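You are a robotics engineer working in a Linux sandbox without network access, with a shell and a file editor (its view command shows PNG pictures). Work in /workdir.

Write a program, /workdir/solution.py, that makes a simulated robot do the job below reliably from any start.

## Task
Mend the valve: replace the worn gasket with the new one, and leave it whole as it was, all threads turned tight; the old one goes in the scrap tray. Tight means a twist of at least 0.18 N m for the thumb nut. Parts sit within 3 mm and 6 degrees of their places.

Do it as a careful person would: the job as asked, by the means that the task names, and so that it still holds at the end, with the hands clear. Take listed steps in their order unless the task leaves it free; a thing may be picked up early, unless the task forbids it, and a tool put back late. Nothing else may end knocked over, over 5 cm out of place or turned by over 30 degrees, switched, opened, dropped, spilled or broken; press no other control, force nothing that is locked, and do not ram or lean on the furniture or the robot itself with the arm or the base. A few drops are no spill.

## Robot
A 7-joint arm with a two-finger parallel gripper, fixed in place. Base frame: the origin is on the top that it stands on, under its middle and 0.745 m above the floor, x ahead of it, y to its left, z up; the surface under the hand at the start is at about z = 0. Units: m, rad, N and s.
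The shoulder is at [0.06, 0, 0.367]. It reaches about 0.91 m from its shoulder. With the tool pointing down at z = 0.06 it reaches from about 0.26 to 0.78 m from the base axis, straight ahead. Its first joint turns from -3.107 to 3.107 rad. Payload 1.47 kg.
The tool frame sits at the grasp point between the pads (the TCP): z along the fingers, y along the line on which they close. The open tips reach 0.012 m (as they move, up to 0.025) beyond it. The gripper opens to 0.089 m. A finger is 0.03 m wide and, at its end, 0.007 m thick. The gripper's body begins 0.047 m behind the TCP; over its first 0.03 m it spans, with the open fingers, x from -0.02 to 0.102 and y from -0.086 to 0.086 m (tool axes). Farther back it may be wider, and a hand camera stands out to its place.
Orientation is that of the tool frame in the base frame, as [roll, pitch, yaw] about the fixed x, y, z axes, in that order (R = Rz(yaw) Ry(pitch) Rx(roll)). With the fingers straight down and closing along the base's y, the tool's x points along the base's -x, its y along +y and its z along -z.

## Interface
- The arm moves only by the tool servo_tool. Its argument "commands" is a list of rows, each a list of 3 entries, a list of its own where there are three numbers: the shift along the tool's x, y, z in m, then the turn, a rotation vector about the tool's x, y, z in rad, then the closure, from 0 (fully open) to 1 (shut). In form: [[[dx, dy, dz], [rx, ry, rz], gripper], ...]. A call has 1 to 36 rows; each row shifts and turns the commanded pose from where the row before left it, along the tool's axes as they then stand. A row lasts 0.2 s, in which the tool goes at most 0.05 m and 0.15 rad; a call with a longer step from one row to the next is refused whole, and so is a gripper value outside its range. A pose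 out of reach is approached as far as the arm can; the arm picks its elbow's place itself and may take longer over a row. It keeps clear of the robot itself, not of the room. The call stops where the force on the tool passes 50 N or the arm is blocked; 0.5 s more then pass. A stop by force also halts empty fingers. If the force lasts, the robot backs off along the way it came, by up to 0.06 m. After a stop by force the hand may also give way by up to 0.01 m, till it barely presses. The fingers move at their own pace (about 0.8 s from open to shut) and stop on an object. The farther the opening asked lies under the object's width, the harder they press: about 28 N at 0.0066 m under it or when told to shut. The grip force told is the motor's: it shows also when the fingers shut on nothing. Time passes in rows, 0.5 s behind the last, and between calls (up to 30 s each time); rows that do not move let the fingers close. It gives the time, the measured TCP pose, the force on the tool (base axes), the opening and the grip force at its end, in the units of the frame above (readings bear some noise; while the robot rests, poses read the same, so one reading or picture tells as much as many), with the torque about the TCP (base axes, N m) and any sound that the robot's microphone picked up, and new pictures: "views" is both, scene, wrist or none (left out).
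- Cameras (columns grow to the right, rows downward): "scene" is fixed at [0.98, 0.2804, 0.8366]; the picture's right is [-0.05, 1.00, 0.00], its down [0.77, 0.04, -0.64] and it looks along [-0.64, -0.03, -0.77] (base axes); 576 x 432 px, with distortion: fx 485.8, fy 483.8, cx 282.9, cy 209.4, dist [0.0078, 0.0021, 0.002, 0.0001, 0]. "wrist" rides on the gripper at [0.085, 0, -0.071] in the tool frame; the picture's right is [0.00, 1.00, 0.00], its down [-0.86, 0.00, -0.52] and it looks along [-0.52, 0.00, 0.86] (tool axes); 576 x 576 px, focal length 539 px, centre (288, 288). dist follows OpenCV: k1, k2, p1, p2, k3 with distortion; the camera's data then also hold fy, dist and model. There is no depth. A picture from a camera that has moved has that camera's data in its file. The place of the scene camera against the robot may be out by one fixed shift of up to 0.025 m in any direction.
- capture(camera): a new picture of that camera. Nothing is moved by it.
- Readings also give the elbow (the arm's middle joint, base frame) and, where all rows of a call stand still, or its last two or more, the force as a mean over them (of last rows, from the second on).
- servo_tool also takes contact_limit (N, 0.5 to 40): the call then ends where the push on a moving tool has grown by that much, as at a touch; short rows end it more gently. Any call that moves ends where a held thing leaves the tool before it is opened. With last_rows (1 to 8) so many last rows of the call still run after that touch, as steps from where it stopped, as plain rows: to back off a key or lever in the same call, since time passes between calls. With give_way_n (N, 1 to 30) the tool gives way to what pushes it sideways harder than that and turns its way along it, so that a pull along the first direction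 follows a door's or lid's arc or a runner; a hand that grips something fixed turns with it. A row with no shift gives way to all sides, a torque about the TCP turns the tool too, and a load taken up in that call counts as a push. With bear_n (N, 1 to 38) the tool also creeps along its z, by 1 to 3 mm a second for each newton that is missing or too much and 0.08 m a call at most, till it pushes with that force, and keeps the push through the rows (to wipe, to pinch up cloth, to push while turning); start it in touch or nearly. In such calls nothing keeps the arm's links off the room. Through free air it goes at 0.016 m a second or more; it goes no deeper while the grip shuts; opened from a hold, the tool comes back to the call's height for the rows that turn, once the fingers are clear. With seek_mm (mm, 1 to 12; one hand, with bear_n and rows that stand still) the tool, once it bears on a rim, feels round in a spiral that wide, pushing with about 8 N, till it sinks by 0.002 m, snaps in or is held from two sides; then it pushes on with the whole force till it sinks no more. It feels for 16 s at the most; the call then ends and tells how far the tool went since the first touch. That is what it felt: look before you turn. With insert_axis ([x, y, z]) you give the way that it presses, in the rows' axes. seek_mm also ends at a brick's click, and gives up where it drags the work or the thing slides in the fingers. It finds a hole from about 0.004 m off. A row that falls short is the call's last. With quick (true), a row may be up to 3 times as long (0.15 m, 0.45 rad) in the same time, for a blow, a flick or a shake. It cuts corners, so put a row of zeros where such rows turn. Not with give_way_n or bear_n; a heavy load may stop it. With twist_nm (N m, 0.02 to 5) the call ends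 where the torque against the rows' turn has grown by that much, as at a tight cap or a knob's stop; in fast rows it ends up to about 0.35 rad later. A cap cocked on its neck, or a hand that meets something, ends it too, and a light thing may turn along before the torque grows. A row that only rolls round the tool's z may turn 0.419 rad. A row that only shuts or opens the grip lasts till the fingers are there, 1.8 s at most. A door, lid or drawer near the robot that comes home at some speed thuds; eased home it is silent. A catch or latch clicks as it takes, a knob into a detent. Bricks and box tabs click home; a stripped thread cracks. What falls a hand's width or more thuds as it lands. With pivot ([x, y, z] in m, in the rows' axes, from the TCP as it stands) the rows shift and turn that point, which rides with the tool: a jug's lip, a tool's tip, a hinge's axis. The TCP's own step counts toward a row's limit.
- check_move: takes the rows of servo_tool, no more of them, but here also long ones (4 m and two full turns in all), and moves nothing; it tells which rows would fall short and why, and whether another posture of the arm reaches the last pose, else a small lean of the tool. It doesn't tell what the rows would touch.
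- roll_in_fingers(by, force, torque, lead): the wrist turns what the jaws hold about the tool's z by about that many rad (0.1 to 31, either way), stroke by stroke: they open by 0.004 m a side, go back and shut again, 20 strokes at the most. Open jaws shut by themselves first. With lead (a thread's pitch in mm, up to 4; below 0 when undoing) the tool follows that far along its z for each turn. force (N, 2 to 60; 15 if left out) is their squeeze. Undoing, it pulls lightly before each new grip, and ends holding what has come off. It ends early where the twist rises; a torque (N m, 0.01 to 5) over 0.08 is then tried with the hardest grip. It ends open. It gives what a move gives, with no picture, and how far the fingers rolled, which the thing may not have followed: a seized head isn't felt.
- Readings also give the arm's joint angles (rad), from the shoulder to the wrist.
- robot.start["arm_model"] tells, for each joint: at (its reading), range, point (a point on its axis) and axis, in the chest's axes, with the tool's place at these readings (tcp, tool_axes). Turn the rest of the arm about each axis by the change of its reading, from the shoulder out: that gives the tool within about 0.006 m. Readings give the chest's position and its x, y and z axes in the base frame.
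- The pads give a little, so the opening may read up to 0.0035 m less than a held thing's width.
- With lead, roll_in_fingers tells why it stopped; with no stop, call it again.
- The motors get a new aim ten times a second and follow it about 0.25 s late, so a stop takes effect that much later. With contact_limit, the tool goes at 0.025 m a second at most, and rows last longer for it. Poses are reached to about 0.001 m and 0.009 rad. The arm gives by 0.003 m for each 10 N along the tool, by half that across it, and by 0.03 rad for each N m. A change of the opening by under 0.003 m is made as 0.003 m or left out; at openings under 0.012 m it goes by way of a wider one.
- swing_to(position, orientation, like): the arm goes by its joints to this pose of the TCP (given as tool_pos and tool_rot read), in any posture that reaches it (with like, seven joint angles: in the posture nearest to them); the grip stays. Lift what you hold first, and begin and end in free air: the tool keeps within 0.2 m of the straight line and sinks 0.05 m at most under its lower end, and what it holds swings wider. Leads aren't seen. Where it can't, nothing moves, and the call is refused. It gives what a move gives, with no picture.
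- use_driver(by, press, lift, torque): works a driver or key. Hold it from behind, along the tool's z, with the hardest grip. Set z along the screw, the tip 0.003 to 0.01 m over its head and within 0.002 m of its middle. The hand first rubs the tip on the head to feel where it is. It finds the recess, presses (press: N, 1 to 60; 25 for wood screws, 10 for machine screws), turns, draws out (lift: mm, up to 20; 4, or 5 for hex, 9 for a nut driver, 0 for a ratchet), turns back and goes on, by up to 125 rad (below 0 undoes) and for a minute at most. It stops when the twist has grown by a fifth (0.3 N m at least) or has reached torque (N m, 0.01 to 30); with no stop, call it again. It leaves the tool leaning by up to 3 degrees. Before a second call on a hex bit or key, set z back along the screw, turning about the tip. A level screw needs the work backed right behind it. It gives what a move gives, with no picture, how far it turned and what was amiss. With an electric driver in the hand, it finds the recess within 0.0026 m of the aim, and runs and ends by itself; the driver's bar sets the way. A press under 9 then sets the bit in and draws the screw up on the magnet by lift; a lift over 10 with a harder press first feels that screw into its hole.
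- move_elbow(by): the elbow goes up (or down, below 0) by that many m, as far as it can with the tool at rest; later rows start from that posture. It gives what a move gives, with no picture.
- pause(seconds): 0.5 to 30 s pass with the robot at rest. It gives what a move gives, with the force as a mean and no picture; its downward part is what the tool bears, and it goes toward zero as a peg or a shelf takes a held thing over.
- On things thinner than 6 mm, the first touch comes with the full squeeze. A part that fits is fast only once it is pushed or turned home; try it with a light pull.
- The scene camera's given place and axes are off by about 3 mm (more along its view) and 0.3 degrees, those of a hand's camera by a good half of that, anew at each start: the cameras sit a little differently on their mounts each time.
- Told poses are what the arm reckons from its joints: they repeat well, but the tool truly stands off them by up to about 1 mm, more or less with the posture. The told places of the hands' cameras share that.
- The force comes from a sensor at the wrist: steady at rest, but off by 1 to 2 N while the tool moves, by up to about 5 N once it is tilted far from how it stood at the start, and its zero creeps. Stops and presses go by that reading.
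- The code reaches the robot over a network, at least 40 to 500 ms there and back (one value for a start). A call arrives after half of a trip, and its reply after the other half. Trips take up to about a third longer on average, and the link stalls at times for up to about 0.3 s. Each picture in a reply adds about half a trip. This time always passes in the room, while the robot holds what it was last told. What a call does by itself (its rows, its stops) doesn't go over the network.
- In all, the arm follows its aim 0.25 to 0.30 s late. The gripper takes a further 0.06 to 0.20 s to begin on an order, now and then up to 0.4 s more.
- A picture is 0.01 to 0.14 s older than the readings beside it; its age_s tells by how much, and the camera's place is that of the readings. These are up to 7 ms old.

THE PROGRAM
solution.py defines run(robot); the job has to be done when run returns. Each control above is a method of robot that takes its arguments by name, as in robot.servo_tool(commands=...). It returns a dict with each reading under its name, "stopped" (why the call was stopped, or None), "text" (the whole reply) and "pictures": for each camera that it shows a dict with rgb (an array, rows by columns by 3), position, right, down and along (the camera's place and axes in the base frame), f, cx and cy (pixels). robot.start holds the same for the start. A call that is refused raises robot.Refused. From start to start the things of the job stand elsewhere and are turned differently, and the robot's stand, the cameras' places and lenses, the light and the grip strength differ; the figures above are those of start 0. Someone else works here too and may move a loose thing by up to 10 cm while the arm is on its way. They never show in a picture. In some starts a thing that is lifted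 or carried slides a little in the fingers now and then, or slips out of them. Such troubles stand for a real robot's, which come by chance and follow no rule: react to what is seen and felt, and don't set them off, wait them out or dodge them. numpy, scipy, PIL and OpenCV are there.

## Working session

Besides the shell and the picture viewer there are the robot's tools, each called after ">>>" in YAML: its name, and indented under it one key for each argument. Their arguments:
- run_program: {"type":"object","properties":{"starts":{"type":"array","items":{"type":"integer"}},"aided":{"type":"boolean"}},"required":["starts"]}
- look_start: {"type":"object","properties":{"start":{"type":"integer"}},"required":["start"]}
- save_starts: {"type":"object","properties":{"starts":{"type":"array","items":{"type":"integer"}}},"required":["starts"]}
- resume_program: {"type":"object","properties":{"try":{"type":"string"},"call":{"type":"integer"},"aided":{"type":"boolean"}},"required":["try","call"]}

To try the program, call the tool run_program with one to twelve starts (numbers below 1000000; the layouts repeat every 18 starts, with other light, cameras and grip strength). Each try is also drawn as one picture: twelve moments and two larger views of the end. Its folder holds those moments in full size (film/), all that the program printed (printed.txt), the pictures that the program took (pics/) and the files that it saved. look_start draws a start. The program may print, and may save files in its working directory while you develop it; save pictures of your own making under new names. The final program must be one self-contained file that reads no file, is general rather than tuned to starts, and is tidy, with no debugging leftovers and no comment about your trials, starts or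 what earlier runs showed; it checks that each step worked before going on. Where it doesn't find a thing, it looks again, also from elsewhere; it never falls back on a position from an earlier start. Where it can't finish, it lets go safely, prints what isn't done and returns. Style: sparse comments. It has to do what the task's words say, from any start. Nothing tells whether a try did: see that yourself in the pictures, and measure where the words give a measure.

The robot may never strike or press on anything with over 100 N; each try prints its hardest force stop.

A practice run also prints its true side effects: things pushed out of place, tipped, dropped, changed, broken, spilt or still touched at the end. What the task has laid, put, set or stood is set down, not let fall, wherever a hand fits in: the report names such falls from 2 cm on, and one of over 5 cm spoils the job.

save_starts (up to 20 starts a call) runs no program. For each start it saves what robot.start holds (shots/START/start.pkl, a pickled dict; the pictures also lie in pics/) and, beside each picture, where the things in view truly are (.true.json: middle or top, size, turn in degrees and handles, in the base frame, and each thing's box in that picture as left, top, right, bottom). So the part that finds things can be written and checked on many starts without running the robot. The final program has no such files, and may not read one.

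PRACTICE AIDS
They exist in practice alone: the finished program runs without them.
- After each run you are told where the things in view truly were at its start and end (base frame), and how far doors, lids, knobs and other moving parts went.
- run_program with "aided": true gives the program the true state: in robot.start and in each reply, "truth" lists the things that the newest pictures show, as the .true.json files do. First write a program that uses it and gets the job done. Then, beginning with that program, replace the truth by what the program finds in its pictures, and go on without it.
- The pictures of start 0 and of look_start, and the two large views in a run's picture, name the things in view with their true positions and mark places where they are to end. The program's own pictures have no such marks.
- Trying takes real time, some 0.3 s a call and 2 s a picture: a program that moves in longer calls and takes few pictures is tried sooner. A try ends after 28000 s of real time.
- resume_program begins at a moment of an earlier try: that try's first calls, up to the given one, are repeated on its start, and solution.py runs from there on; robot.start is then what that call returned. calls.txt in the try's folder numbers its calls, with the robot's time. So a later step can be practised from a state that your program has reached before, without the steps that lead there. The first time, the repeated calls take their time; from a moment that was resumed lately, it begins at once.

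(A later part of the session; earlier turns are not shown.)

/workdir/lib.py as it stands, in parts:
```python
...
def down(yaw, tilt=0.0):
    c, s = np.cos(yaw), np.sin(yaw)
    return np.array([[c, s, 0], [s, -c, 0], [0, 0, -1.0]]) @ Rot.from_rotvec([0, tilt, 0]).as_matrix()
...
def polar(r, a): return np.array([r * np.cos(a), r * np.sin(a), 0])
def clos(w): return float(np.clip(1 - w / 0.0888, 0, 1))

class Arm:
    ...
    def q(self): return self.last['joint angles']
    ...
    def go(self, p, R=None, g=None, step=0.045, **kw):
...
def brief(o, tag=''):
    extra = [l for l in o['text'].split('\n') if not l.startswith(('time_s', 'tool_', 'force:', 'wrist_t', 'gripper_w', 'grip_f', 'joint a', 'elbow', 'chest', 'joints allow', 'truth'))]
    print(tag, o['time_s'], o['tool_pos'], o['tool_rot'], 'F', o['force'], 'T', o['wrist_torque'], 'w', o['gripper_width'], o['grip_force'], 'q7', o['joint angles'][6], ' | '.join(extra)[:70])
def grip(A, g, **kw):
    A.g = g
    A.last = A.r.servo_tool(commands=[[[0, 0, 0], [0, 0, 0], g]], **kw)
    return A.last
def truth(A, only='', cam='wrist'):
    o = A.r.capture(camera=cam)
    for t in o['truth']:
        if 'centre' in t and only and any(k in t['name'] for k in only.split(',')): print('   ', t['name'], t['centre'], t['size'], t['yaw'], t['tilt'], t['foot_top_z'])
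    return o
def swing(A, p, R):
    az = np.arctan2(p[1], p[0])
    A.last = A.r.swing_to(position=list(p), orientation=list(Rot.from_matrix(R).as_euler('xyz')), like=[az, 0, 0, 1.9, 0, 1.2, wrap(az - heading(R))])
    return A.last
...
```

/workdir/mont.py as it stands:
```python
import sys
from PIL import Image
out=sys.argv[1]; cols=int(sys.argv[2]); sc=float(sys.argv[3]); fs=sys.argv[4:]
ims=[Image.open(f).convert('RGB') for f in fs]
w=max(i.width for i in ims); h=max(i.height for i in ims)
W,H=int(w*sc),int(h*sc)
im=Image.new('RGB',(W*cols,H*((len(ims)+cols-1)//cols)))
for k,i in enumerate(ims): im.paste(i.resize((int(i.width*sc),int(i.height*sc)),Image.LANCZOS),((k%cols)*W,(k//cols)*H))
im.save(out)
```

View /workdir/pics/m.png

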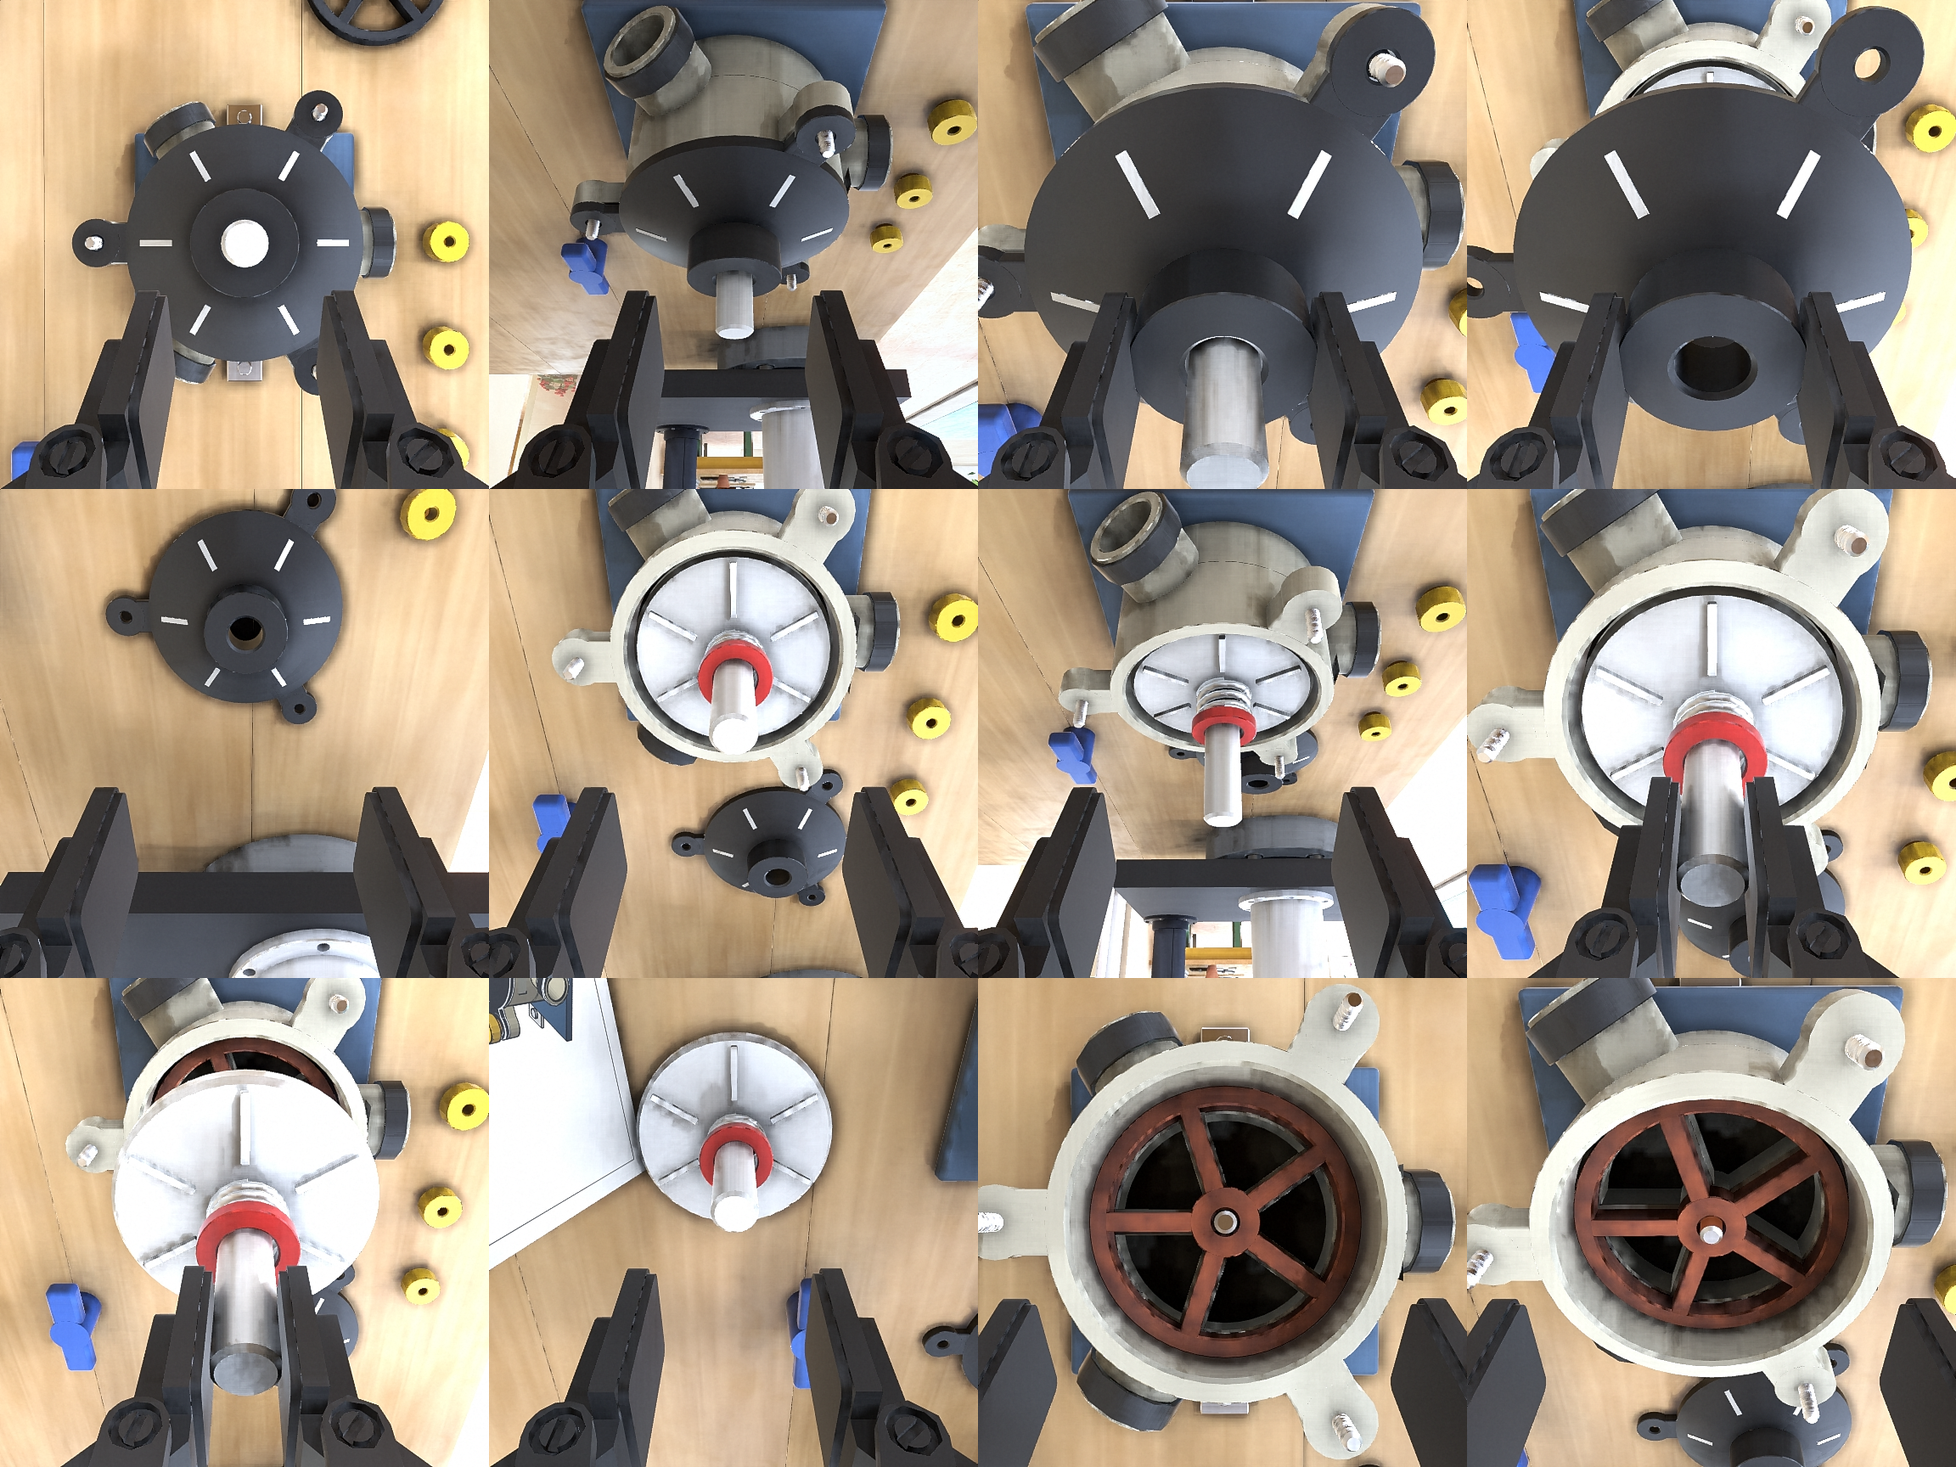

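```bash
cd /workdir; cat > viz.py <<'EOF'
import json, glob, numpy as np, cv2
from PIL import Image
def load(f):
    c = json.load(open(f.replace('.png', '.json')))
    for k in ['position', 'right', 'down', 'along']: c[k] = np.array(c[k])
    c['rgb'] = np.array(Image.open(f).convert('RGB'))
    return c
def pics(run, cam='wrist'): return sorted(glob.glob(glob.glob(f'/workdir/runs/{run:03d}_*')[0] + f'/pics/*_{cam}.png'))
def proj(c, P):
    d = np.asarray(P) - c['position']
    z = d @ c['along']
    return np.stack([c['cx'] + c['f'] * (d @ c['right']) / z, c['cy'] + c.get('fy', c['f']) * (d @ c['down']) / z], -1)
def ortho(c, ctr, half, res):
    n = int(round(half / res)); a = np.arange(-n, n + 1) * res
    X, Y = np.meshgrid(ctr[0] + a, ctr[1] - a)
    uv = proj(c, np.stack([X, Y, np.full_like(X, ctr[2])], -1)).astype(np.float32)
    return cv2.remap(c['rgb'], uv[..., 0], uv[..., 1], cv2.INTER_CUBIC)
def gam(im, g=0.6): return (255 * (im / 255.0) ** g).astype(np.uint8)
def grid(im, res, step=0.01):
    im = im.copy(); n = im.shape[0] // 2; s = step / res
    for k in range(-int(n / s), int(n / s) + 1):
        for j in range(-int(n / s), int(n / s) + 1):
            cv2.circle(im, (int(round(n + k * s)), int(round(n + j * s))), 1, (0, 255, 0), -1)
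    return im
def save(ims, cols=None, f='/workdir/pics/m.png'):
    cols = cols or len(ims); h = max(i.shape[0] for i in ims); w = max(i.shape[1] for i in ims)
    out = np.zeros((h * ((len(ims) + cols - 1) // cols), w * cols, 3), np.uint8)
    for k, i in enumerate(ims):
        if i.ndim == 2: i = np.dstack([i] * 3)
        out[k // cols * h:k // cols * h + i.shape[0], k % cols * w:k % cols * w + i.shape[1]] = i
    Image.fromarray(out).save(f)
EOF
python3 - <<'EOF'
from viz import *
p=pics(8); q=pics(4)
ims=[grid(gam(ortho(load(p[-2]),[0.5,0.085,0.063],0.07,0.0002)),0.0002), grid(gam(ortho(load(q[-2]),[0.687,-0.006,0.009],0.07,0.0002),0.5),0.0002)]
c=load(q[-1]); ims.append(cv2.resize(gam(c['rgb'][140:400,120:440],0.5),None,fx=2.2,fy=2.2,interpolation=cv2.INTER_CUBIC))
c=load(p[-1]); ims.append(cv2.resize(gam(c['rgb'][130:420,120:460],0.6),None,fx=2.05,fy=2.05,interpolation=cv2.INTER_CUBIC))
save(ims,2)
EOF
```

```text
(no output)
```

View /workdir/pics/m.png

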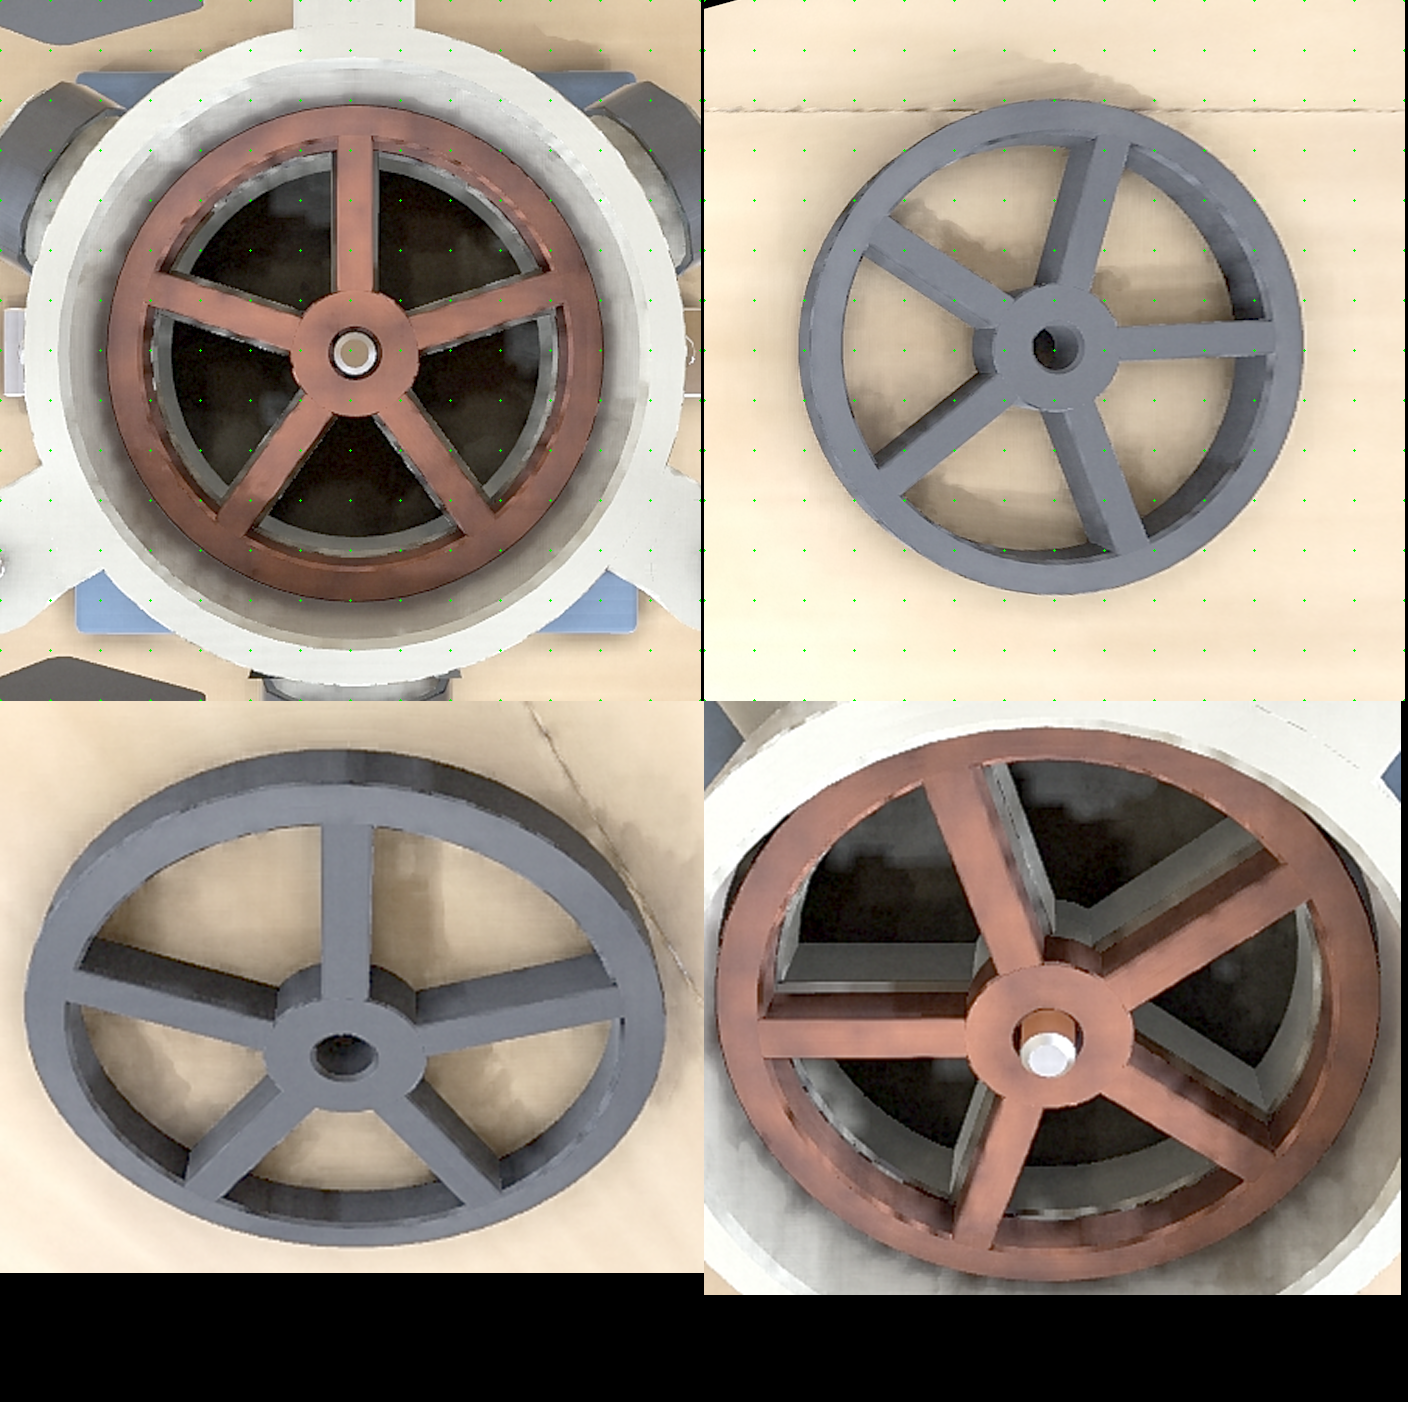

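```bash
cd /workdir; cat > t1.py <<'EOF'
def run(robot):
    A = Arm(robot)
    C = np.array([0.5, 0.085, 0])
    P = np.array([0.66, 0.12, 0])
    A.go([*A.p[:2], 0.2])
    A.go(P + 0.2 * Z, down(0))
    for w, t in [(0.0888, 0), (0.06, 0), (0.045, 0), (0.036, 0), (0.026, 0), (0.016, 0), (0.007, 0), (0.016, 0.35), (0.016, 0.44), (0.016, 0.7), (0.016, -0.44)]:
        A.go(P + 0.04 * Z, down(0, t), clos(w))
        grip(A, clos(w))
        o = A.go(P + 0.005 * Z, down(0, t), contact_limit=3, step=0.002)
        print(w, t, o['tool_pos'][2], o['force'], o['gripper_width'])
    A.go(P + 0.2 * Z, down(0))
    th = 0.44; a = np.radians(162)
    R = down(a - np.pi, th)
    corner = C + polar(0.032, a) + 0.0565 * Z
    p = corner - R @ [-0.015, 0, 0.0245]
    A.go(p + 0.1 * Z, R, clos(0.016))
    A.go(p + 0.02 * Z, R); truth(A)
    brief(A.go(p, R, contact_limit=4), 'down'); truth(A)
    brief(grip(A, 1.0), 'grip'); truth(A, 'worn')
    for k in range(5):
        brief(A.go(p + 0.004 * (k + 1) * Z, R), 'pull')
    truth(A, 'worn')
    A.go(p + 0.1 * Z, R)
    truth(A, 'worn')
    truth(A, '', 'scene')
EOF
cat lib.py t1.py > solution.py
```

```text
(no output)
```

>>> resume_program:
  try: "runs/008_start15"
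  call: 203
  aided: true

```text
start 15: the program ran to its end; ended at 424 s after 52 calls; force stops 0; side effects: valve gasket worn is still touched; picture: runs/009_start15/film.png
truly, at the start (base frame, m): new gasket middle [0.687, -0.006, 0.005], turned -159.0 degrees; valve lid middle [0.5, 0.099, 0.1], turned 0.0 degrees; thumb nut middle [0.5, 0.161, 0.095], turned 0.0 degrees; thumb nut middle [0.434, 0.047, 0.096], turned 0.0 degrees; thumb nut middle [0.566, 0.047, 0.096], turned 0.0 degrees; valve handle middle [0.5, 0.085, 0.145], turned 0.0 degrees; valve scrap top [0.865, 0.15, 0.004], turned 0.0 degrees
truly, at the end (base frame, m): new gasket middle [0.687, -0.006, 0.005], turned -159.0 degrees; valve rotor middle [0.45, 0.27, 0.043], turned 0.0 degrees; valve spring middle [0.449, 0.269, 0.021], turned 0.0 degrees; thrust washer middle [0.449, 0.269, 0.034], turned 0.0 degrees; valve lid middle [0.299, 0.064, 0.02], turned 0.0 degrees; thumb nut middle [0.359, -0.05, 0.01], turned -127.0 degrees; thumb nut middle [0.429, -0.05, 0.01], turned -111.0 degrees; thumb nut middle [0.501, -0.05, 0.01], turned -103.0 degrees; valve handle middle [0.33, 0.221, 0.018], turned 0.0 degrees; worn gasket middle [0.501, 0.084, 0.158], turned 0.0 degrees; valve scrap top [0.865, 0.15, 0.004], turned 0.0 degrees; leaflet middle [0.632, 0.432, 0.133], turned 5.0 degrees; scrap tray middle [0.865, 0.15, 0.011], turned 0.0 degrees
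0.0888 0 0.0126 [0.1, 0.1, 0.7] 0.0884
0.06 0 0.0211 [-0.3, 0.0, 0.7] 0.0604
0.045 0 0.0236 [0.4, 0.0, 0.6] 0.0456
0.036 0 0.0246 [-0.2, 0.0, 0.8] 0.0356
0.026 0 0.0252 [0.2, 0.0, 0.6] 0.0256
0.016 0 0.0253 [0.0, 0.4, 0.2] 0.0156
0.007 0 0.0249 [0.2, 0.1, 0.5] 0.0072
0.016 0.35 0.0289 [0.5, 0.2, 0.3] 0.0159
0.016 0.44 0.0292 [-0.6, -0.4, 0.6] 0.0159
0.016 0.7 0.0395 [2.3, 0.0, 1.4] 0.0159
0.016 -0.44 0.0294 [0.1, 0.2, 0.7] 0.0159
down 415.3 [0.4718, 0.0937, 0.0856] [3.141, -0.44, -0.311] F [0.2, -0.1, -0.2] T [0.02, 0.02, 0.01] w 0.0159 0.0 q7 2.276 
grip 416.8 [0.4716, 0.0938, 0.0856] [3.141, -0.44, -0.311] F [-0.1, -0.3, 0.1] T [0.04, 0.01, 0.01] w 0.0068 28.2 q7 2.276 mean force: [0.05, -0.2, 0.05]
    worn gasket [0.5, 0.085, 0.059] [0.1, 0.095, 0.009] 0.0 0 [0.054, 0.063]
pull 418.0 [0.4728, 0.0941, 0.0881] [3.139, -0.438, -0.311] F [-1.1, -0.3, -0.2] T [0.02, 0.07, -0.01] w 0.0068 27.6 q7 2.243 
pull 418.9 [0.4726, 0.0942, 0.0941] [3.141, -0.438, -0.311] F [-1.1, 0.1, -1.0] T [-0.01, 0.05, -0.02] w 0.0068 27.6 q7 2.199 
pull 419.8 [0.4727, 0.0943, 0.097] [3.142, -0.438, -0.319] F [-0.5, 0.2, -0.5] T [-0.02, -0.05, 0.0] w 0.0068 27.3 q7 2.166 
pull 420.8 [0.4722, 0.0935, 0.1009] [3.14, -0.442, -0.314] F [0.4, 0.4, -0.4] T [-0.03, 0.06, -0.02] w 0.0068 28.0 q7 2.154 
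pull 421.7 [0.4726, 0.0935, 0.1051] [3.141, -0.442, -0.316] F [0.1, -0.1, -0.1] T [0.03, 0.04, 0.01] w 0.0068 28.4 q7 2.114 
    worn gasket [0.501, 0.084, 0.078] [0.1, 0.095, 0.009] 0.0 0 [0.074, 0.083]
    worn gasket [0.501, 0.084, 0.158] [0.1, 0.095, 0.009] 0.0 0 [0.154, 0.163]
```

```bash
cd /workdir; d=$(ls -d runs/* | tail -1); cat $d/printed.txt | cut -c1-200 | head -12; tail -1 $d/calls.txt; python3 mont.py pics/m.png 5 0.65 $(ls $d/pics/*wrist.png | tail -5)
```

```text
0.0888 0 0.0126 [0.1, 0.1, 0.7] 0.0884
0.06 0 0.0211 [-0.3, 0.0, 0.7] 0.0604
0.045 0 0.0236 [0.4, 0.0, 0.6] 0.0456
0.036 0 0.0246 [-0.2, 0.0, 0.8] 0.0356
0.026 0 0.0252 [0.2, 0.0, 0.6] 0.0256
0.016 0 0.0253 [0.0, 0.4, 0.2] 0.0156
0.007 0 0.0249 [0.2, 0.1, 0.5] 0.0072
0.016 0.35 0.0289 [0.5, 0.2, 0.3] 0.0159
0.016 0.44 0.0292 [-0.6, -0.4, 0.6] 0.0159
0.016 0.7 0.0395 [2.3, 0.0, 1.4] 0.0159
0.016 -0.44 0.0294 [0.1, 0.2, 0.7] 0.0159
down 415.3 [0.4718, 0.0937, 0.0856] [3.141, -0.44, -0.311] F [0.2, -0.1, -0.2] T [0.02, 0.02, 0.01] w 0.0159 0.0 q7 2.276 
255 423.6 s capture
```

View /workdir/pics/m.png

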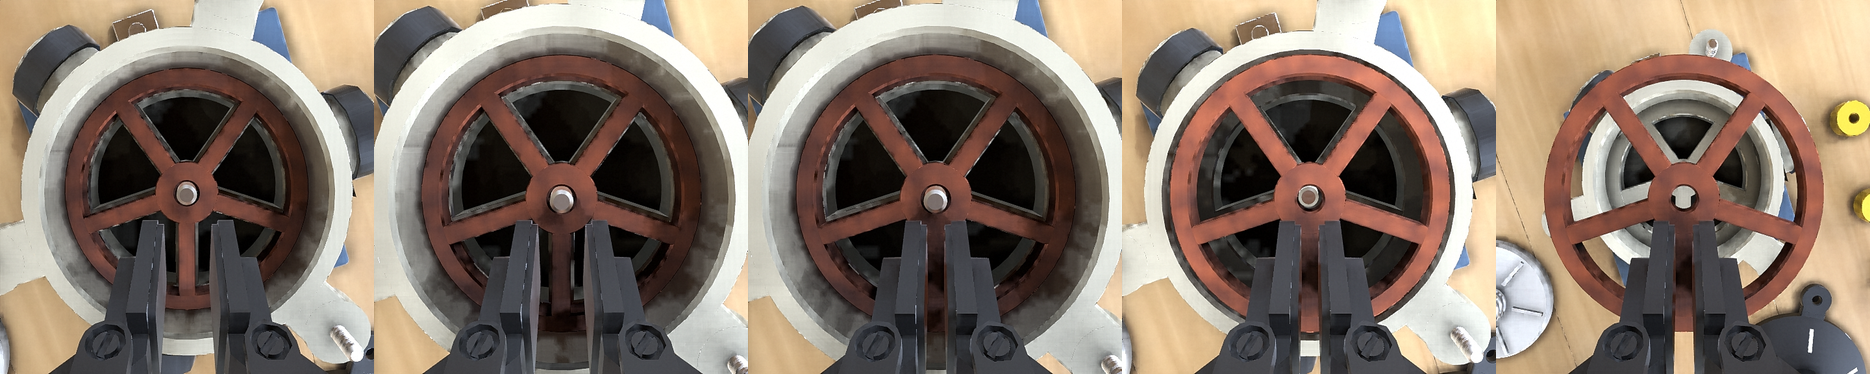

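```bash
cd /workdir; cat >> lib.py <<'EOF'
def thing(A, name, cam='wrist'):
    return [t for t in A.r.capture(camera=cam)['truth'] if t['name'] == name]
def fine(A, p, R, n=4):
    for k in range(n):
        A.go(p, R)
        if np.linalg.norm(A.p - p) < 0.0004: break
EOF
cat > t1.py <<'EOF'
def run(robot):
    A = Arm(robot)
    print(A.q)
    C = np.array([0.5, 0.085, 0])
    th = 0.44
    def gp(ctr, a):
        R = down(a - np.pi, th)
        return ctr + polar(0.032, a) + 0.0025 * Z - R @ [-0.015, 0, 0.025], R
    p, R = gp(np.array([0.855, 0.148, 0.004]), 0.17 + np.pi)
    A.go(A.p + 0.03 * Z)
    A.go(p + 0.12 * Z, R); brief(A.last); print(A.q); truth(A)
    A.go(p + 0.02 * Z, R)
    brief(A.go(p - 0.005 * Z, R, contact_limit=3), 'tray'); print(A.q)
    grip(A, clos(0.016))
    A.go(p + 0.1 * Z, R); truth(A, 'worn,tray')
    G = np.array([0.687, -0.006, 0])
    a = np.radians(-159 + 90 + 72)
    p, R = gp(G, a)
    swing(A, p + 0.15 * Z, R); print(A.q)
    A.go(p + 0.05 * Z, R); truth(A)
    fine(A, p + 0.015 * Z, R)
    brief(A.go(p, R, contact_limit=4), 'down')
    brief(grip(A, 1.0), 'grip')
    A.go(p + 0.14 * Z, R); truth(A, 'new')
    p, R = gp(C + 0.054 * Z, np.radians(18))
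    A.go(p + 0.08 * Z, R); print(A.q)
    fine(A, p + 0.035 * Z, R); truth(A, 'new')
    brief(A.go(p - 0.004 * Z, R, contact_limit=5), 'insert'); print(p); truth(A, 'new')
    grip(A, clos(0.016))
    A.go(p + 0.05 * Z, R); truth(A, 'new')
    A.go(p + 0.14 * Z, R, clos(0.04))
    R = down(0)
    P = np.array([0.45, 0.27, 0])
    swing(A, P + 0.2 * Z, R)
    fine(A, P + 0.12 * Z, R)
    A.go(P + 0.087 * Z, R); grip(A, 1.0)
    A.go(P + 0.21 * Z, R)
    A.go(C + 0.21 * Z, R)
    fine(A, C + 0.175 * Z, R); truth(A, 'rotor')
    brief(A.go(C + 0.146 * Z, R, contact_limit=5), 'rotor'); truth(A, 'rotor')
    grip(A, clos(0.06))
    A.go(C + 0.22 * Z, R); truth(A, 'rotor,spring,washer,new')
    P = np.array([0.2995, 0.0503, 0])
    A.go(P + 0.22 * Z, R)
    fine(A, P + 0.08 * Z, R)
    A.go(P + 0.0505 * Z, R); grip(A, 1.0)
    A.go(P + 0.22 * Z, R)
    A.go(C + 0.22 * Z, R)
    fine(A, C + 0.205 * Z, R); truth(A, 'lid')
    brief(A.go(C + 0.155 * Z, R, contact_limit=5), 'lid'); truth(A, 'lid')
    brief(A.go(C + 0.126 * Z, R, contact_limit=5), 'lid'); truth(A, 'lid')
    grip(A, clos(0.06))
    A.go(C + 0.22 * Z, R); truth(A, 'lid,rotor')
EOF
cat lib.py t1.py > solution.py
```

```text
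(no output)
```

>>> resume_program:
  try: "runs/009_start15"
  call: 255
  aided: true

```text
start 15: the program crashed; ended at 435 s after 9 calls; force stops 0; side effects: none; picture: runs/010_start15/film.png
truly, at the start (base frame, m): new gasket middle [0.687, -0.006, 0.005], turned -159.0 degrees; valve lid middle [0.5, 0.099, 0.1], turned 0.0 degrees; thumb nut middle [0.5, 0.161, 0.095], turned 0.0 degrees; thumb nut middle [0.434, 0.047, 0.096], turned 0.0 degrees; thumb nut middle [0.566, 0.047, 0.096], turned 0.0 degrees; valve handle middle [0.5, 0.085, 0.145], turned 0.0 degrees; valve scrap top [0.865, 0.15, 0.004], turned 0.0 degrees
truly, at the end (base frame, m): new gasket middle [0.687, -0.006, 0.005], turned -159.0 degrees; valve rotor middle [0.45, 0.27, 0.043], turned 0.0 degrees; valve spring middle [0.449, 0.269, 0.021], turned 0.0 degrees; thrust washer middle [0.449, 0.269, 0.034], turned 0.0 degrees; valve lid middle [0.299, 0.064, 0.02], turned 0.0 degrees; thumb nut middle [0.359, -0.05, 0.01], turned -127.0 degrees; thumb nut middle [0.429, -0.05, 0.01], turned -111.0 degrees; thumb nut middle [0.501, -0.05, 0.01], turned -103.0 degrees; valve handle middle [0.33, 0.221, 0.018], turned 0.0 degrees; worn gasket middle [0.856, 0.148, 0.009], turned 28.0 degrees; valve scrap top [0.866, 0.15, 0.004], turned 0.0 degrees; scrap tray middle [0.866, 0.15, 0.011], turned 0.0 degrees; leaflet middle [0.632, 0.432, 0.133], turned 5.0 degrees
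[0.328, -0.017, -0.127, 2.628, -1.0, 0.255, 1.457]
 427.2 [0.8259, 0.1444, 0.1554] [-3.133, -0.442, 0.166] F [-0.1, -0.1, -0.1] T [0.03, 0.03, 0.02] w 0.0068 28.4 q7 0.19 
[0.037, 1.045, 0.239, 1.129, -0.333, 0.557, 0.19]
tray 430.8 [0.8265, 0.1432, 0.0354] [3.141, -0.442, 0.173] F [-0.3, -0.4, 0.8] T [0.07, -0.02, 0.01] w 0.0068 27.9 q7 0.19 stopped in row 1: the force on the tool changed by as much as was aske
[0.077, 1.319, 0.185, 0.97, -0.342, 0.433, 0.19]
    worn gasket [0.856, 0.148, 0.009] [0.1, 0.095, 0.009] 28.0 0 [0.004, 0.013]
    scrap tray [0.866, 0.15, 0.011] [0.15, 0.14, 0.022] 0.0 0 [0.0, 0.022]
Traceback (most recent call last):
  File "solution.py", line 99, in run
    swing(A, p + 0.15 * Z, R); print(A.q)
    ~~~~~^^^^^^^^^^^^^^^^^^^^
  File "solution.py", line 68, in swing
    A.last = A.r.swing_to(position=list(p), orientation=list(Rot.from_matrix(R).as_euler('xyz')), like=[az, 0, 0, 1.9, 0, 1.2, wrap(az - heading(R))])
             ~~~~~~~~~~~~^^^^^^^^^^^^^^^^^^^^^^^^^^^^^^^^^^^^^^^^^^^^^^^^^^^^^^^^^^^^^^^^^^^^^^^^^^^^^^^^^^^^^^^^^^^^^^^^^^^^^^^^^^^^^^^^^^^^^^^^^^^^^
Refused: it found no way there; nothing moved
```

```bash
cd /workdir; d=$(ls -d runs/* | tail -1); cat $d/printed.txt | cut -c1-200 | head -18; tail -1 $d/calls.txt; python3 mont.py pics/m.png 5 0.65 $(ls $d/pics/*wrist.png | tail -14)
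```

```text
[0.328, -0.017, -0.127, 2.628, -1.0, 0.255, 1.457]
 427.2 [0.8259, 0.1444, 0.1554] [-3.133, -0.442, 0.166] F [-0.1, -0.1, -0.1] T [0.03, 0.03, 0.02] w 0.0068 28.4 q7 0.19 
[0.037, 1.045, 0.239, 1.129, -0.333, 0.557, 0.19]
tray 430.8 [0.8265, 0.1432, 0.0354] [3.141, -0.442, 0.173] F [-0.3, -0.4, 0.8] T [0.07, -0.02, 0.01] w 0.0068 27.9 q7 0.19 stopped in row 1: the force on the tool changed by as much as was aske
[0.077, 1.319, 0.185, 0.97, -0.342, 0.433, 0.19]
    worn gasket [0.856, 0.148, 0.009] [0.1, 0.095, 0.009] 28.0 0 [0.004, 0.013]
    scrap tray [0.866, 0.15, 0.011] [0.15, 0.14, 0.022] 0.0 0 [0.0, 0.022]
Traceback (most recent call last):
  File "solution.py", line 99, in run
    swing(A, p + 0.15 * Z, R); print(A.q)
    ~~~~~^^^^^^^^^^^^^^^^^^^^
  File "solution.py", line 68, in swing
    A.last = A.r.swing_to(position=list(p), orientation=list(Rot.from_matrix(R).as_euler('xyz')), like=[az, 0, 0, 1.9, 0, 1.2, wrap(az - heading(R))])
             ~~~~~~~~~~~~^^^^^^^^^^^^^^^^^^^^^^^^^^^^^^^^^^^^^^^^^^^^^^^^^^^^^^^^^^^^^^^^^^^^^^^^^^^^^^^^^^^^^^^^^^^^^^^^^^^^^^^^^^^^^^^^^^^^^^^^^^^^^
263 434.4 s capture
```

View /workdir/pics/m.png

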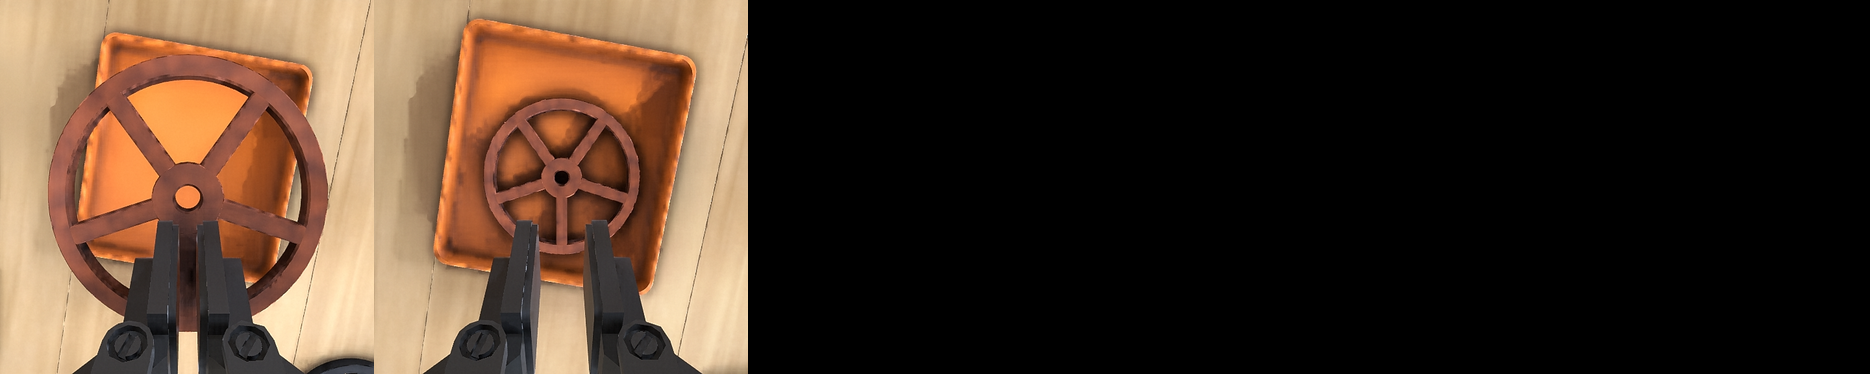

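```bash
cd /workdir; python3 - <<'EOF'
s=open('t1.py').read()
i=s.index("    p, R = gp(np.array([0.855"); j=s.index("    G = np.array")
s=s[:i]+s[j:]
s=s.replace("-159 + 90 + 72","-159 + 90 + 72*4").replace("np.radians(18))","np.radians(234))")
open('t1.py','w').write(s)
EOF
cat lib.py t1.py > solution.py
```

```text
(no output)
```

>>> resume_program:
  try: "runs/010_start15"
  call: 263
  aided: true

```text
start 15: the program ran to its end; ended at 502 s after 57 calls; force stops 0; side effects: none; picture: runs/011_start15/film.png
truly, at the start (base frame, m): new gasket middle [0.687, -0.006, 0.005], turned -159.0 degrees; valve lid middle [0.5, 0.099, 0.1], turned 0.0 degrees; thumb nut middle [0.5, 0.161, 0.095], turned 0.0 degrees; thumb nut middle [0.434, 0.047, 0.096], turned 0.0 degrees; thumb nut middle [0.566, 0.047, 0.096], turned 0.0 degrees; valve handle middle [0.5, 0.085, 0.145], turned 0.0 degrees; valve scrap top [0.865, 0.15, 0.004], turned 0.0 degrees
truly, at the end (base frame, m): new gasket middle [0.631, -0.055, 0.005], turned -158.0 degrees; valve rotor middle [0.499, 0.085, 0.104], turned 0.0 degrees; valve spring middle [0.499, 0.084, 0.082], turned -1.0 degrees; thrust washer middle [0.499, 0.085, 0.095], turned -1.0 degrees; valve lid middle [0.299, 0.065, 0.02], turned -1.0 degrees; thumb nut middle [0.359, -0.05, 0.01], turned -127.0 degrees; thumb nut middle [0.429, -0.05, 0.01], turned -111.0 degrees; thumb nut middle [0.501, -0.05, 0.01], turned -103.0 degrees; valve handle middle [0.33, 0.221, 0.018], turned 0.0 degrees; worn gasket middle [0.856, 0.148, 0.009], turned 28.0 degrees; valve scrap top [0.866, 0.15, 0.004], turned 0.0 degrees; leaflet middle [0.632, 0.432, 0.133], turned 5.0 degrees; scrap tray middle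 [0.866, 0.15, 0.011], turned 0.0 degrees
[0.058, 1.087, 0.208, 1.108, -0.321, 0.534, 0.183]
[-0.178, 0.48, 0.094, 1.948, 0.614, 0.469, -1.304]
down 446.2 [0.6653, -0.0247, 0.0377] [-3.136, -0.44, 0.674] F [-0.4, -0.3, 0.5] T [0.01, 0.01, 0.01] w 0.0159 0.1 q7 -1.504 stopped in row 1: the force on the tool changed by as much as was aske
grip 447.3 [0.6644, -0.0243, 0.0379] [-3.138, -0.44, 0.674] F [0.0, 0.0, 0.4] T [0.01, 0.04, 0.01] w 0.0 22.1 q7 -1.506 mean force: [-0.12, -0.05, 0.48]
    new gasket [0.631, -0.055, 0.005] [0.1, 0.095, 0.009] -158.0 0 [0.0, 0.009]
[-0.281, 0.084, 0.384, 2.555, 0.963, 0.358, -1.735]
    new gasket [0.631, -0.055, 0.005] [0.1, 0.095, 0.009] -158.0 0 [0.0, 0.009]
insert 455.6 [0.4828, 0.0621, 0.0825] [3.135, -0.44, 0.939] F [-0.1, -0.4, 0.8] T [0.03, 0.06, 0.03] w 0.0 23.3 q7 -2.21 stopped in row 1: the force on the tool changed by as much as was aske
[0.48290884 0.06147604 0.08550788]
    new gasket [0.631, -0.055, 0.005] [0.1, 0.095, 0.009] -158.0 0 [0.0, 0.009]
    new gasket [0.631, -0.055, 0.005] [0.1, 0.095, 0.009] -158.0 0 [0.0, 0.009]
    valve rotor [0.5, 0.085, 0.13] [0.1, 0.1, 0.085] 0.0 0 [0.088, 0.173]
rotor 476.4 [0.5001, 0.085, 0.1483] [-3.14, -0.002, -0.005] F [0.2, 0.0, 0.7] T [-0.01, -0.01, 0.0] w 0.018 27.7 q7 0.052 stopped in row 1: the force on the tool changed by as much as was aske
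    valve rotor [0.499, 0.085, 0.104] [0.1, 0.1, 0.085] 0.0 0 [0.061, 0.146]
    new gasket [0.631, -0.055, 0.005] [0.1, 0.095, 0.009] -158.0 0 [0.0, 0.009]
    valve rotor [0.499, 0.085, 0.104] [0.1, 0.1, 0.085] 0.0 0 [0.061, 0.146]
    valve spring [0.499, 0.084, 0.082] [0.031, 0.029, 0.02] -1.0 0 [0.072, 0.092]
    thrust washer [0.499, 0.085, 0.095] [0.034, 0.034, 0.006] -1.0 0 [0.092, 0.098]
    valve lid [0.299, 0.065, 0.02] [0.156, 0.15, 0.04] -1.0 0 [0.0, 0.04]
lid 497.3 [0.5005, 0.0847, 0.1703] [3.136, -0.002, 0.002] F [-0.1, -0.2, 0.6] T [0.03, 0.01, 0.01] w 0.0 22.3 q7 0.007 stopped in row 2: the force on the tool changed by as much as was aske
    valve lid [0.299, 0.065, 0.02] [0.156, 0.15, 0.04] -1.0 0 [0.0, 0.04]
lid 498.7 [0.5007, 0.0854, 0.1702] [3.138, -0.002, 0.003] F [-0.1, 0.6, 0.6] T [-0.07, 0.0, 0.0] w 0.0 22.3 q7 0.009 stopped in row 1: the force on the tool changed by as much as was aske
    valve lid [0.299, 0.065, 0.02] [0.156, 0.15, 0.04] -1.0 0 [0.0, 0.04]
    valve rotor [0.499, 0.085, 0.104] [0.1, 0.1, 0.085] 0.0 0 [0.061, 0.146]
    valve lid [0.299, 0.065, 0.02] [0.156, 0.15, 0.04] -1.0 0 [0.0, 0.04]
```

```bash
cd /workdir; d=$(ls -d runs/* | tail -1); cat $d/printed.txt | cut -c1-200 | head -10; tail -1 $d/calls.txt; python3 mont.py pics/m.png 4 0.75 $(ls $d/pics/*wrist.png | tail -12)
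```

```text
[0.058, 1.087, 0.208, 1.108, -0.321, 0.534, 0.183]
[-0.178, 0.48, 0.094, 1.948, 0.614, 0.469, -1.304]
down 446.2 [0.6653, -0.0247, 0.0377] [-3.136, -0.44, 0.674] F [-0.4, -0.3, 0.5] T [0.01, 0.01, 0.01] w 0.0159 0.1 q7 -1.504 stopped in row 1: the force on the tool changed by as much as was aske
grip 447.3 [0.6644, -0.0243, 0.0379] [-3.138, -0.44, 0.674] F [0.0, 0.0, 0.4] T [0.01, 0.04, 0.01] w 0.0 22.1 q7 -1.506 mean force: [-0.12, -0.05, 0.48]
    new gasket [0.631, -0.055, 0.005] [0.1, 0.095, 0.009] -158.0 0 [0.0, 0.009]
[-0.281, 0.084, 0.384, 2.555, 0.963, 0.358, -1.735]
    new gasket [0.631, -0.055, 0.005] [0.1, 0.095, 0.009] -158.0 0 [0.0, 0.009]
insert 455.6 [0.4828, 0.0621, 0.0825] [3.135, -0.44, 0.939] F [-0.1, -0.4, 0.8] T [0.03, 0.06, 0.03] w 0.0 23.3 q7 -2.21 stopped in row 1: the force on the tool changed by as much as was aske
[0.48290884 0.06147604 0.08550788]
    new gasket [0.631, -0.055, 0.005] [0.1, 0.095, 0.009] -158.0 0 [0.0, 0.009]
320 501.7 s capture
```

View /workdir/pics/m.png

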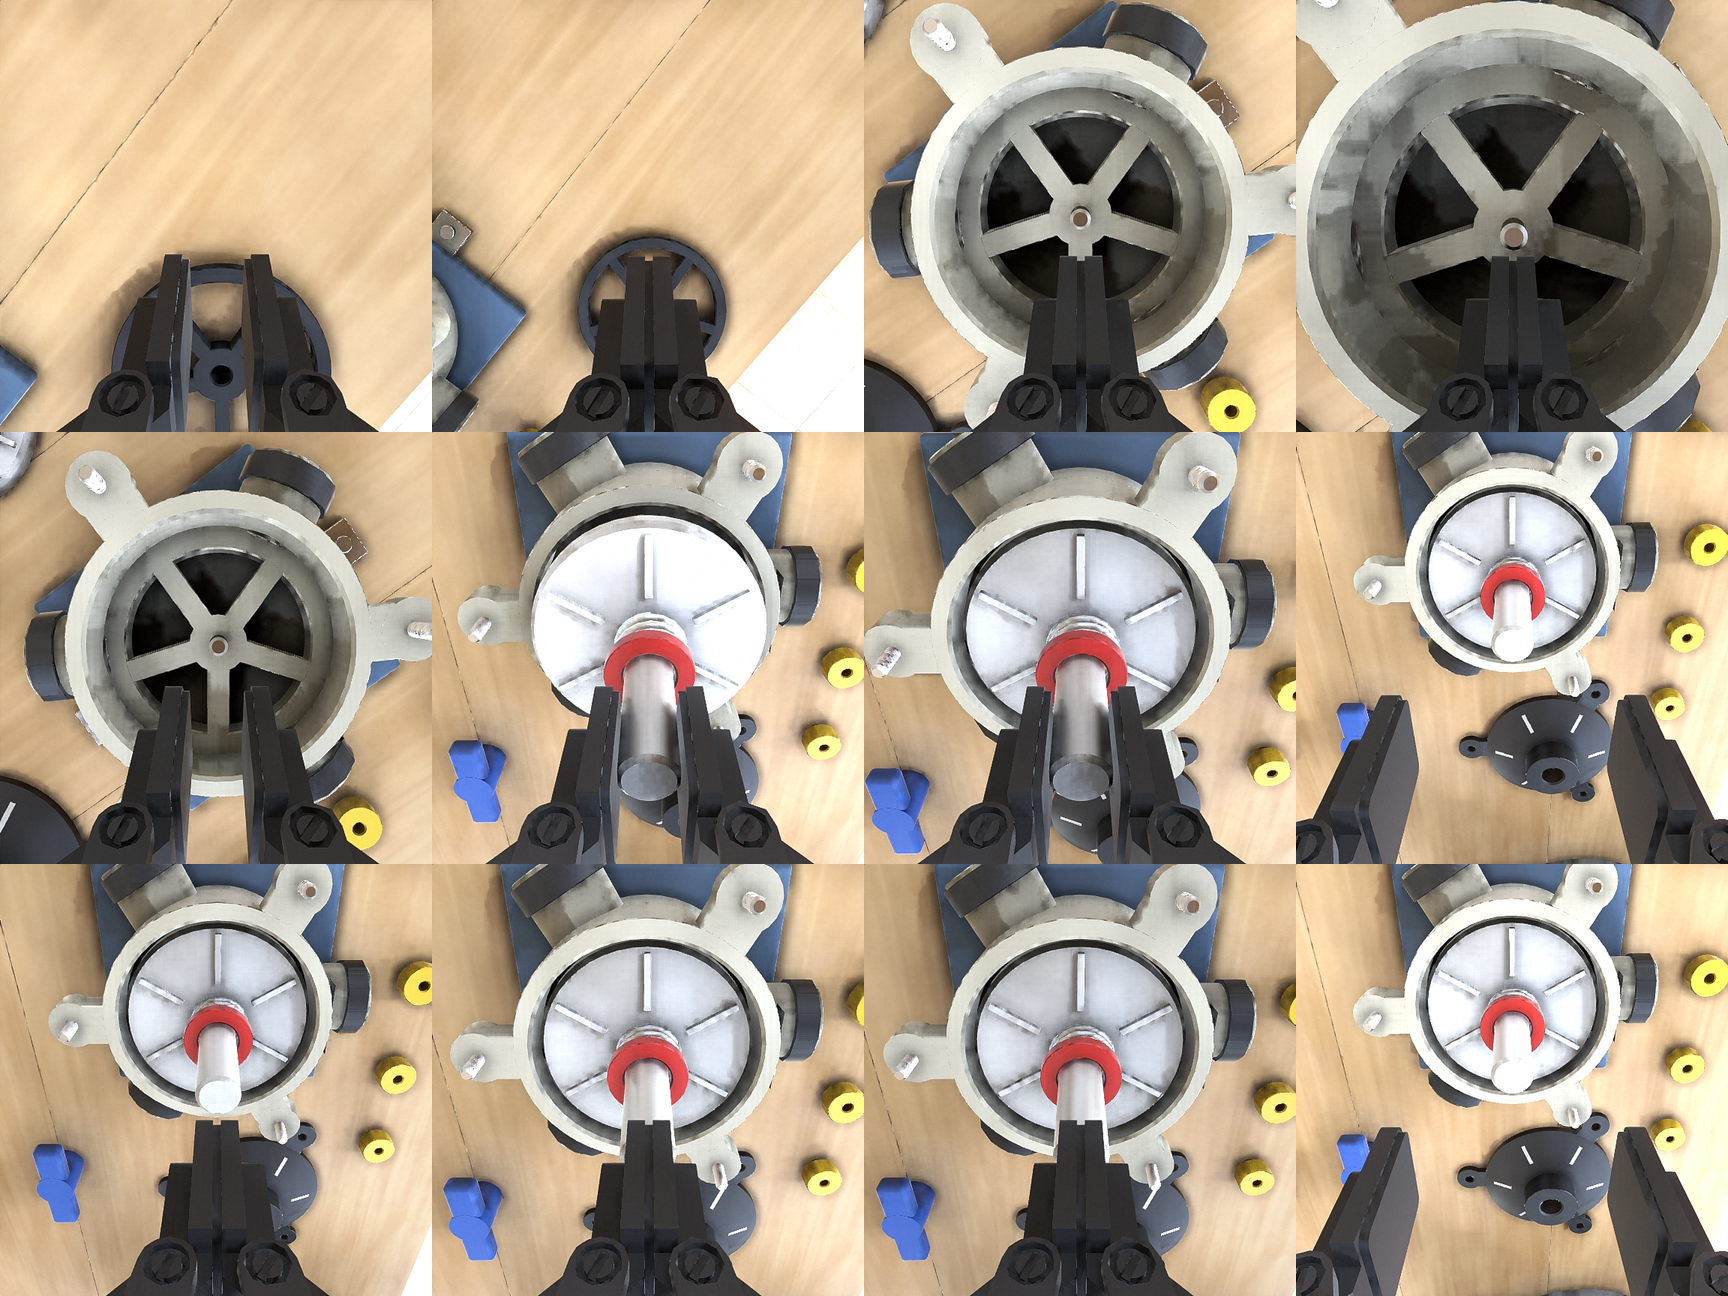

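```bash
cd /workdir; python3 - <<'EOF'
s=open('t1.py').read()
s=s.replace("""    A.go(p + 0.05 * Z, R); truth(A)
    fine""","""    g = thing(A, 'new gasket')[0]; print(g)
    p, R = gp(np.array(g['centre']) * [1, 1, 0], np.radians(g['yaw'] + 90 + 72*4))
    A.go(p + 0.05 * Z, R); truth(A)
    fine""")
s=s.replace("""    A.go(P + 0.0505 * Z, R); grip(A, 1.0)
    A.go(P + 0.22 * Z, R)
    A.go(C + 0.22 * Z, R)
""","""    brief(A.go(P + 0.0505 * Z, R)); brief(grip(A, 1.0)); truth(A, 'lid')
    brief(A.go(P + 0.22 * Z, R), 'lift'); print(A.last['text']); truth(A, 'lid')
    brief(A.go(C + 0.22 * Z, R), 'over')
""")
open('t1.py','w').write(s)
EOF
cat lib.py t1.py > solution.py
```

```text
(no output)
```

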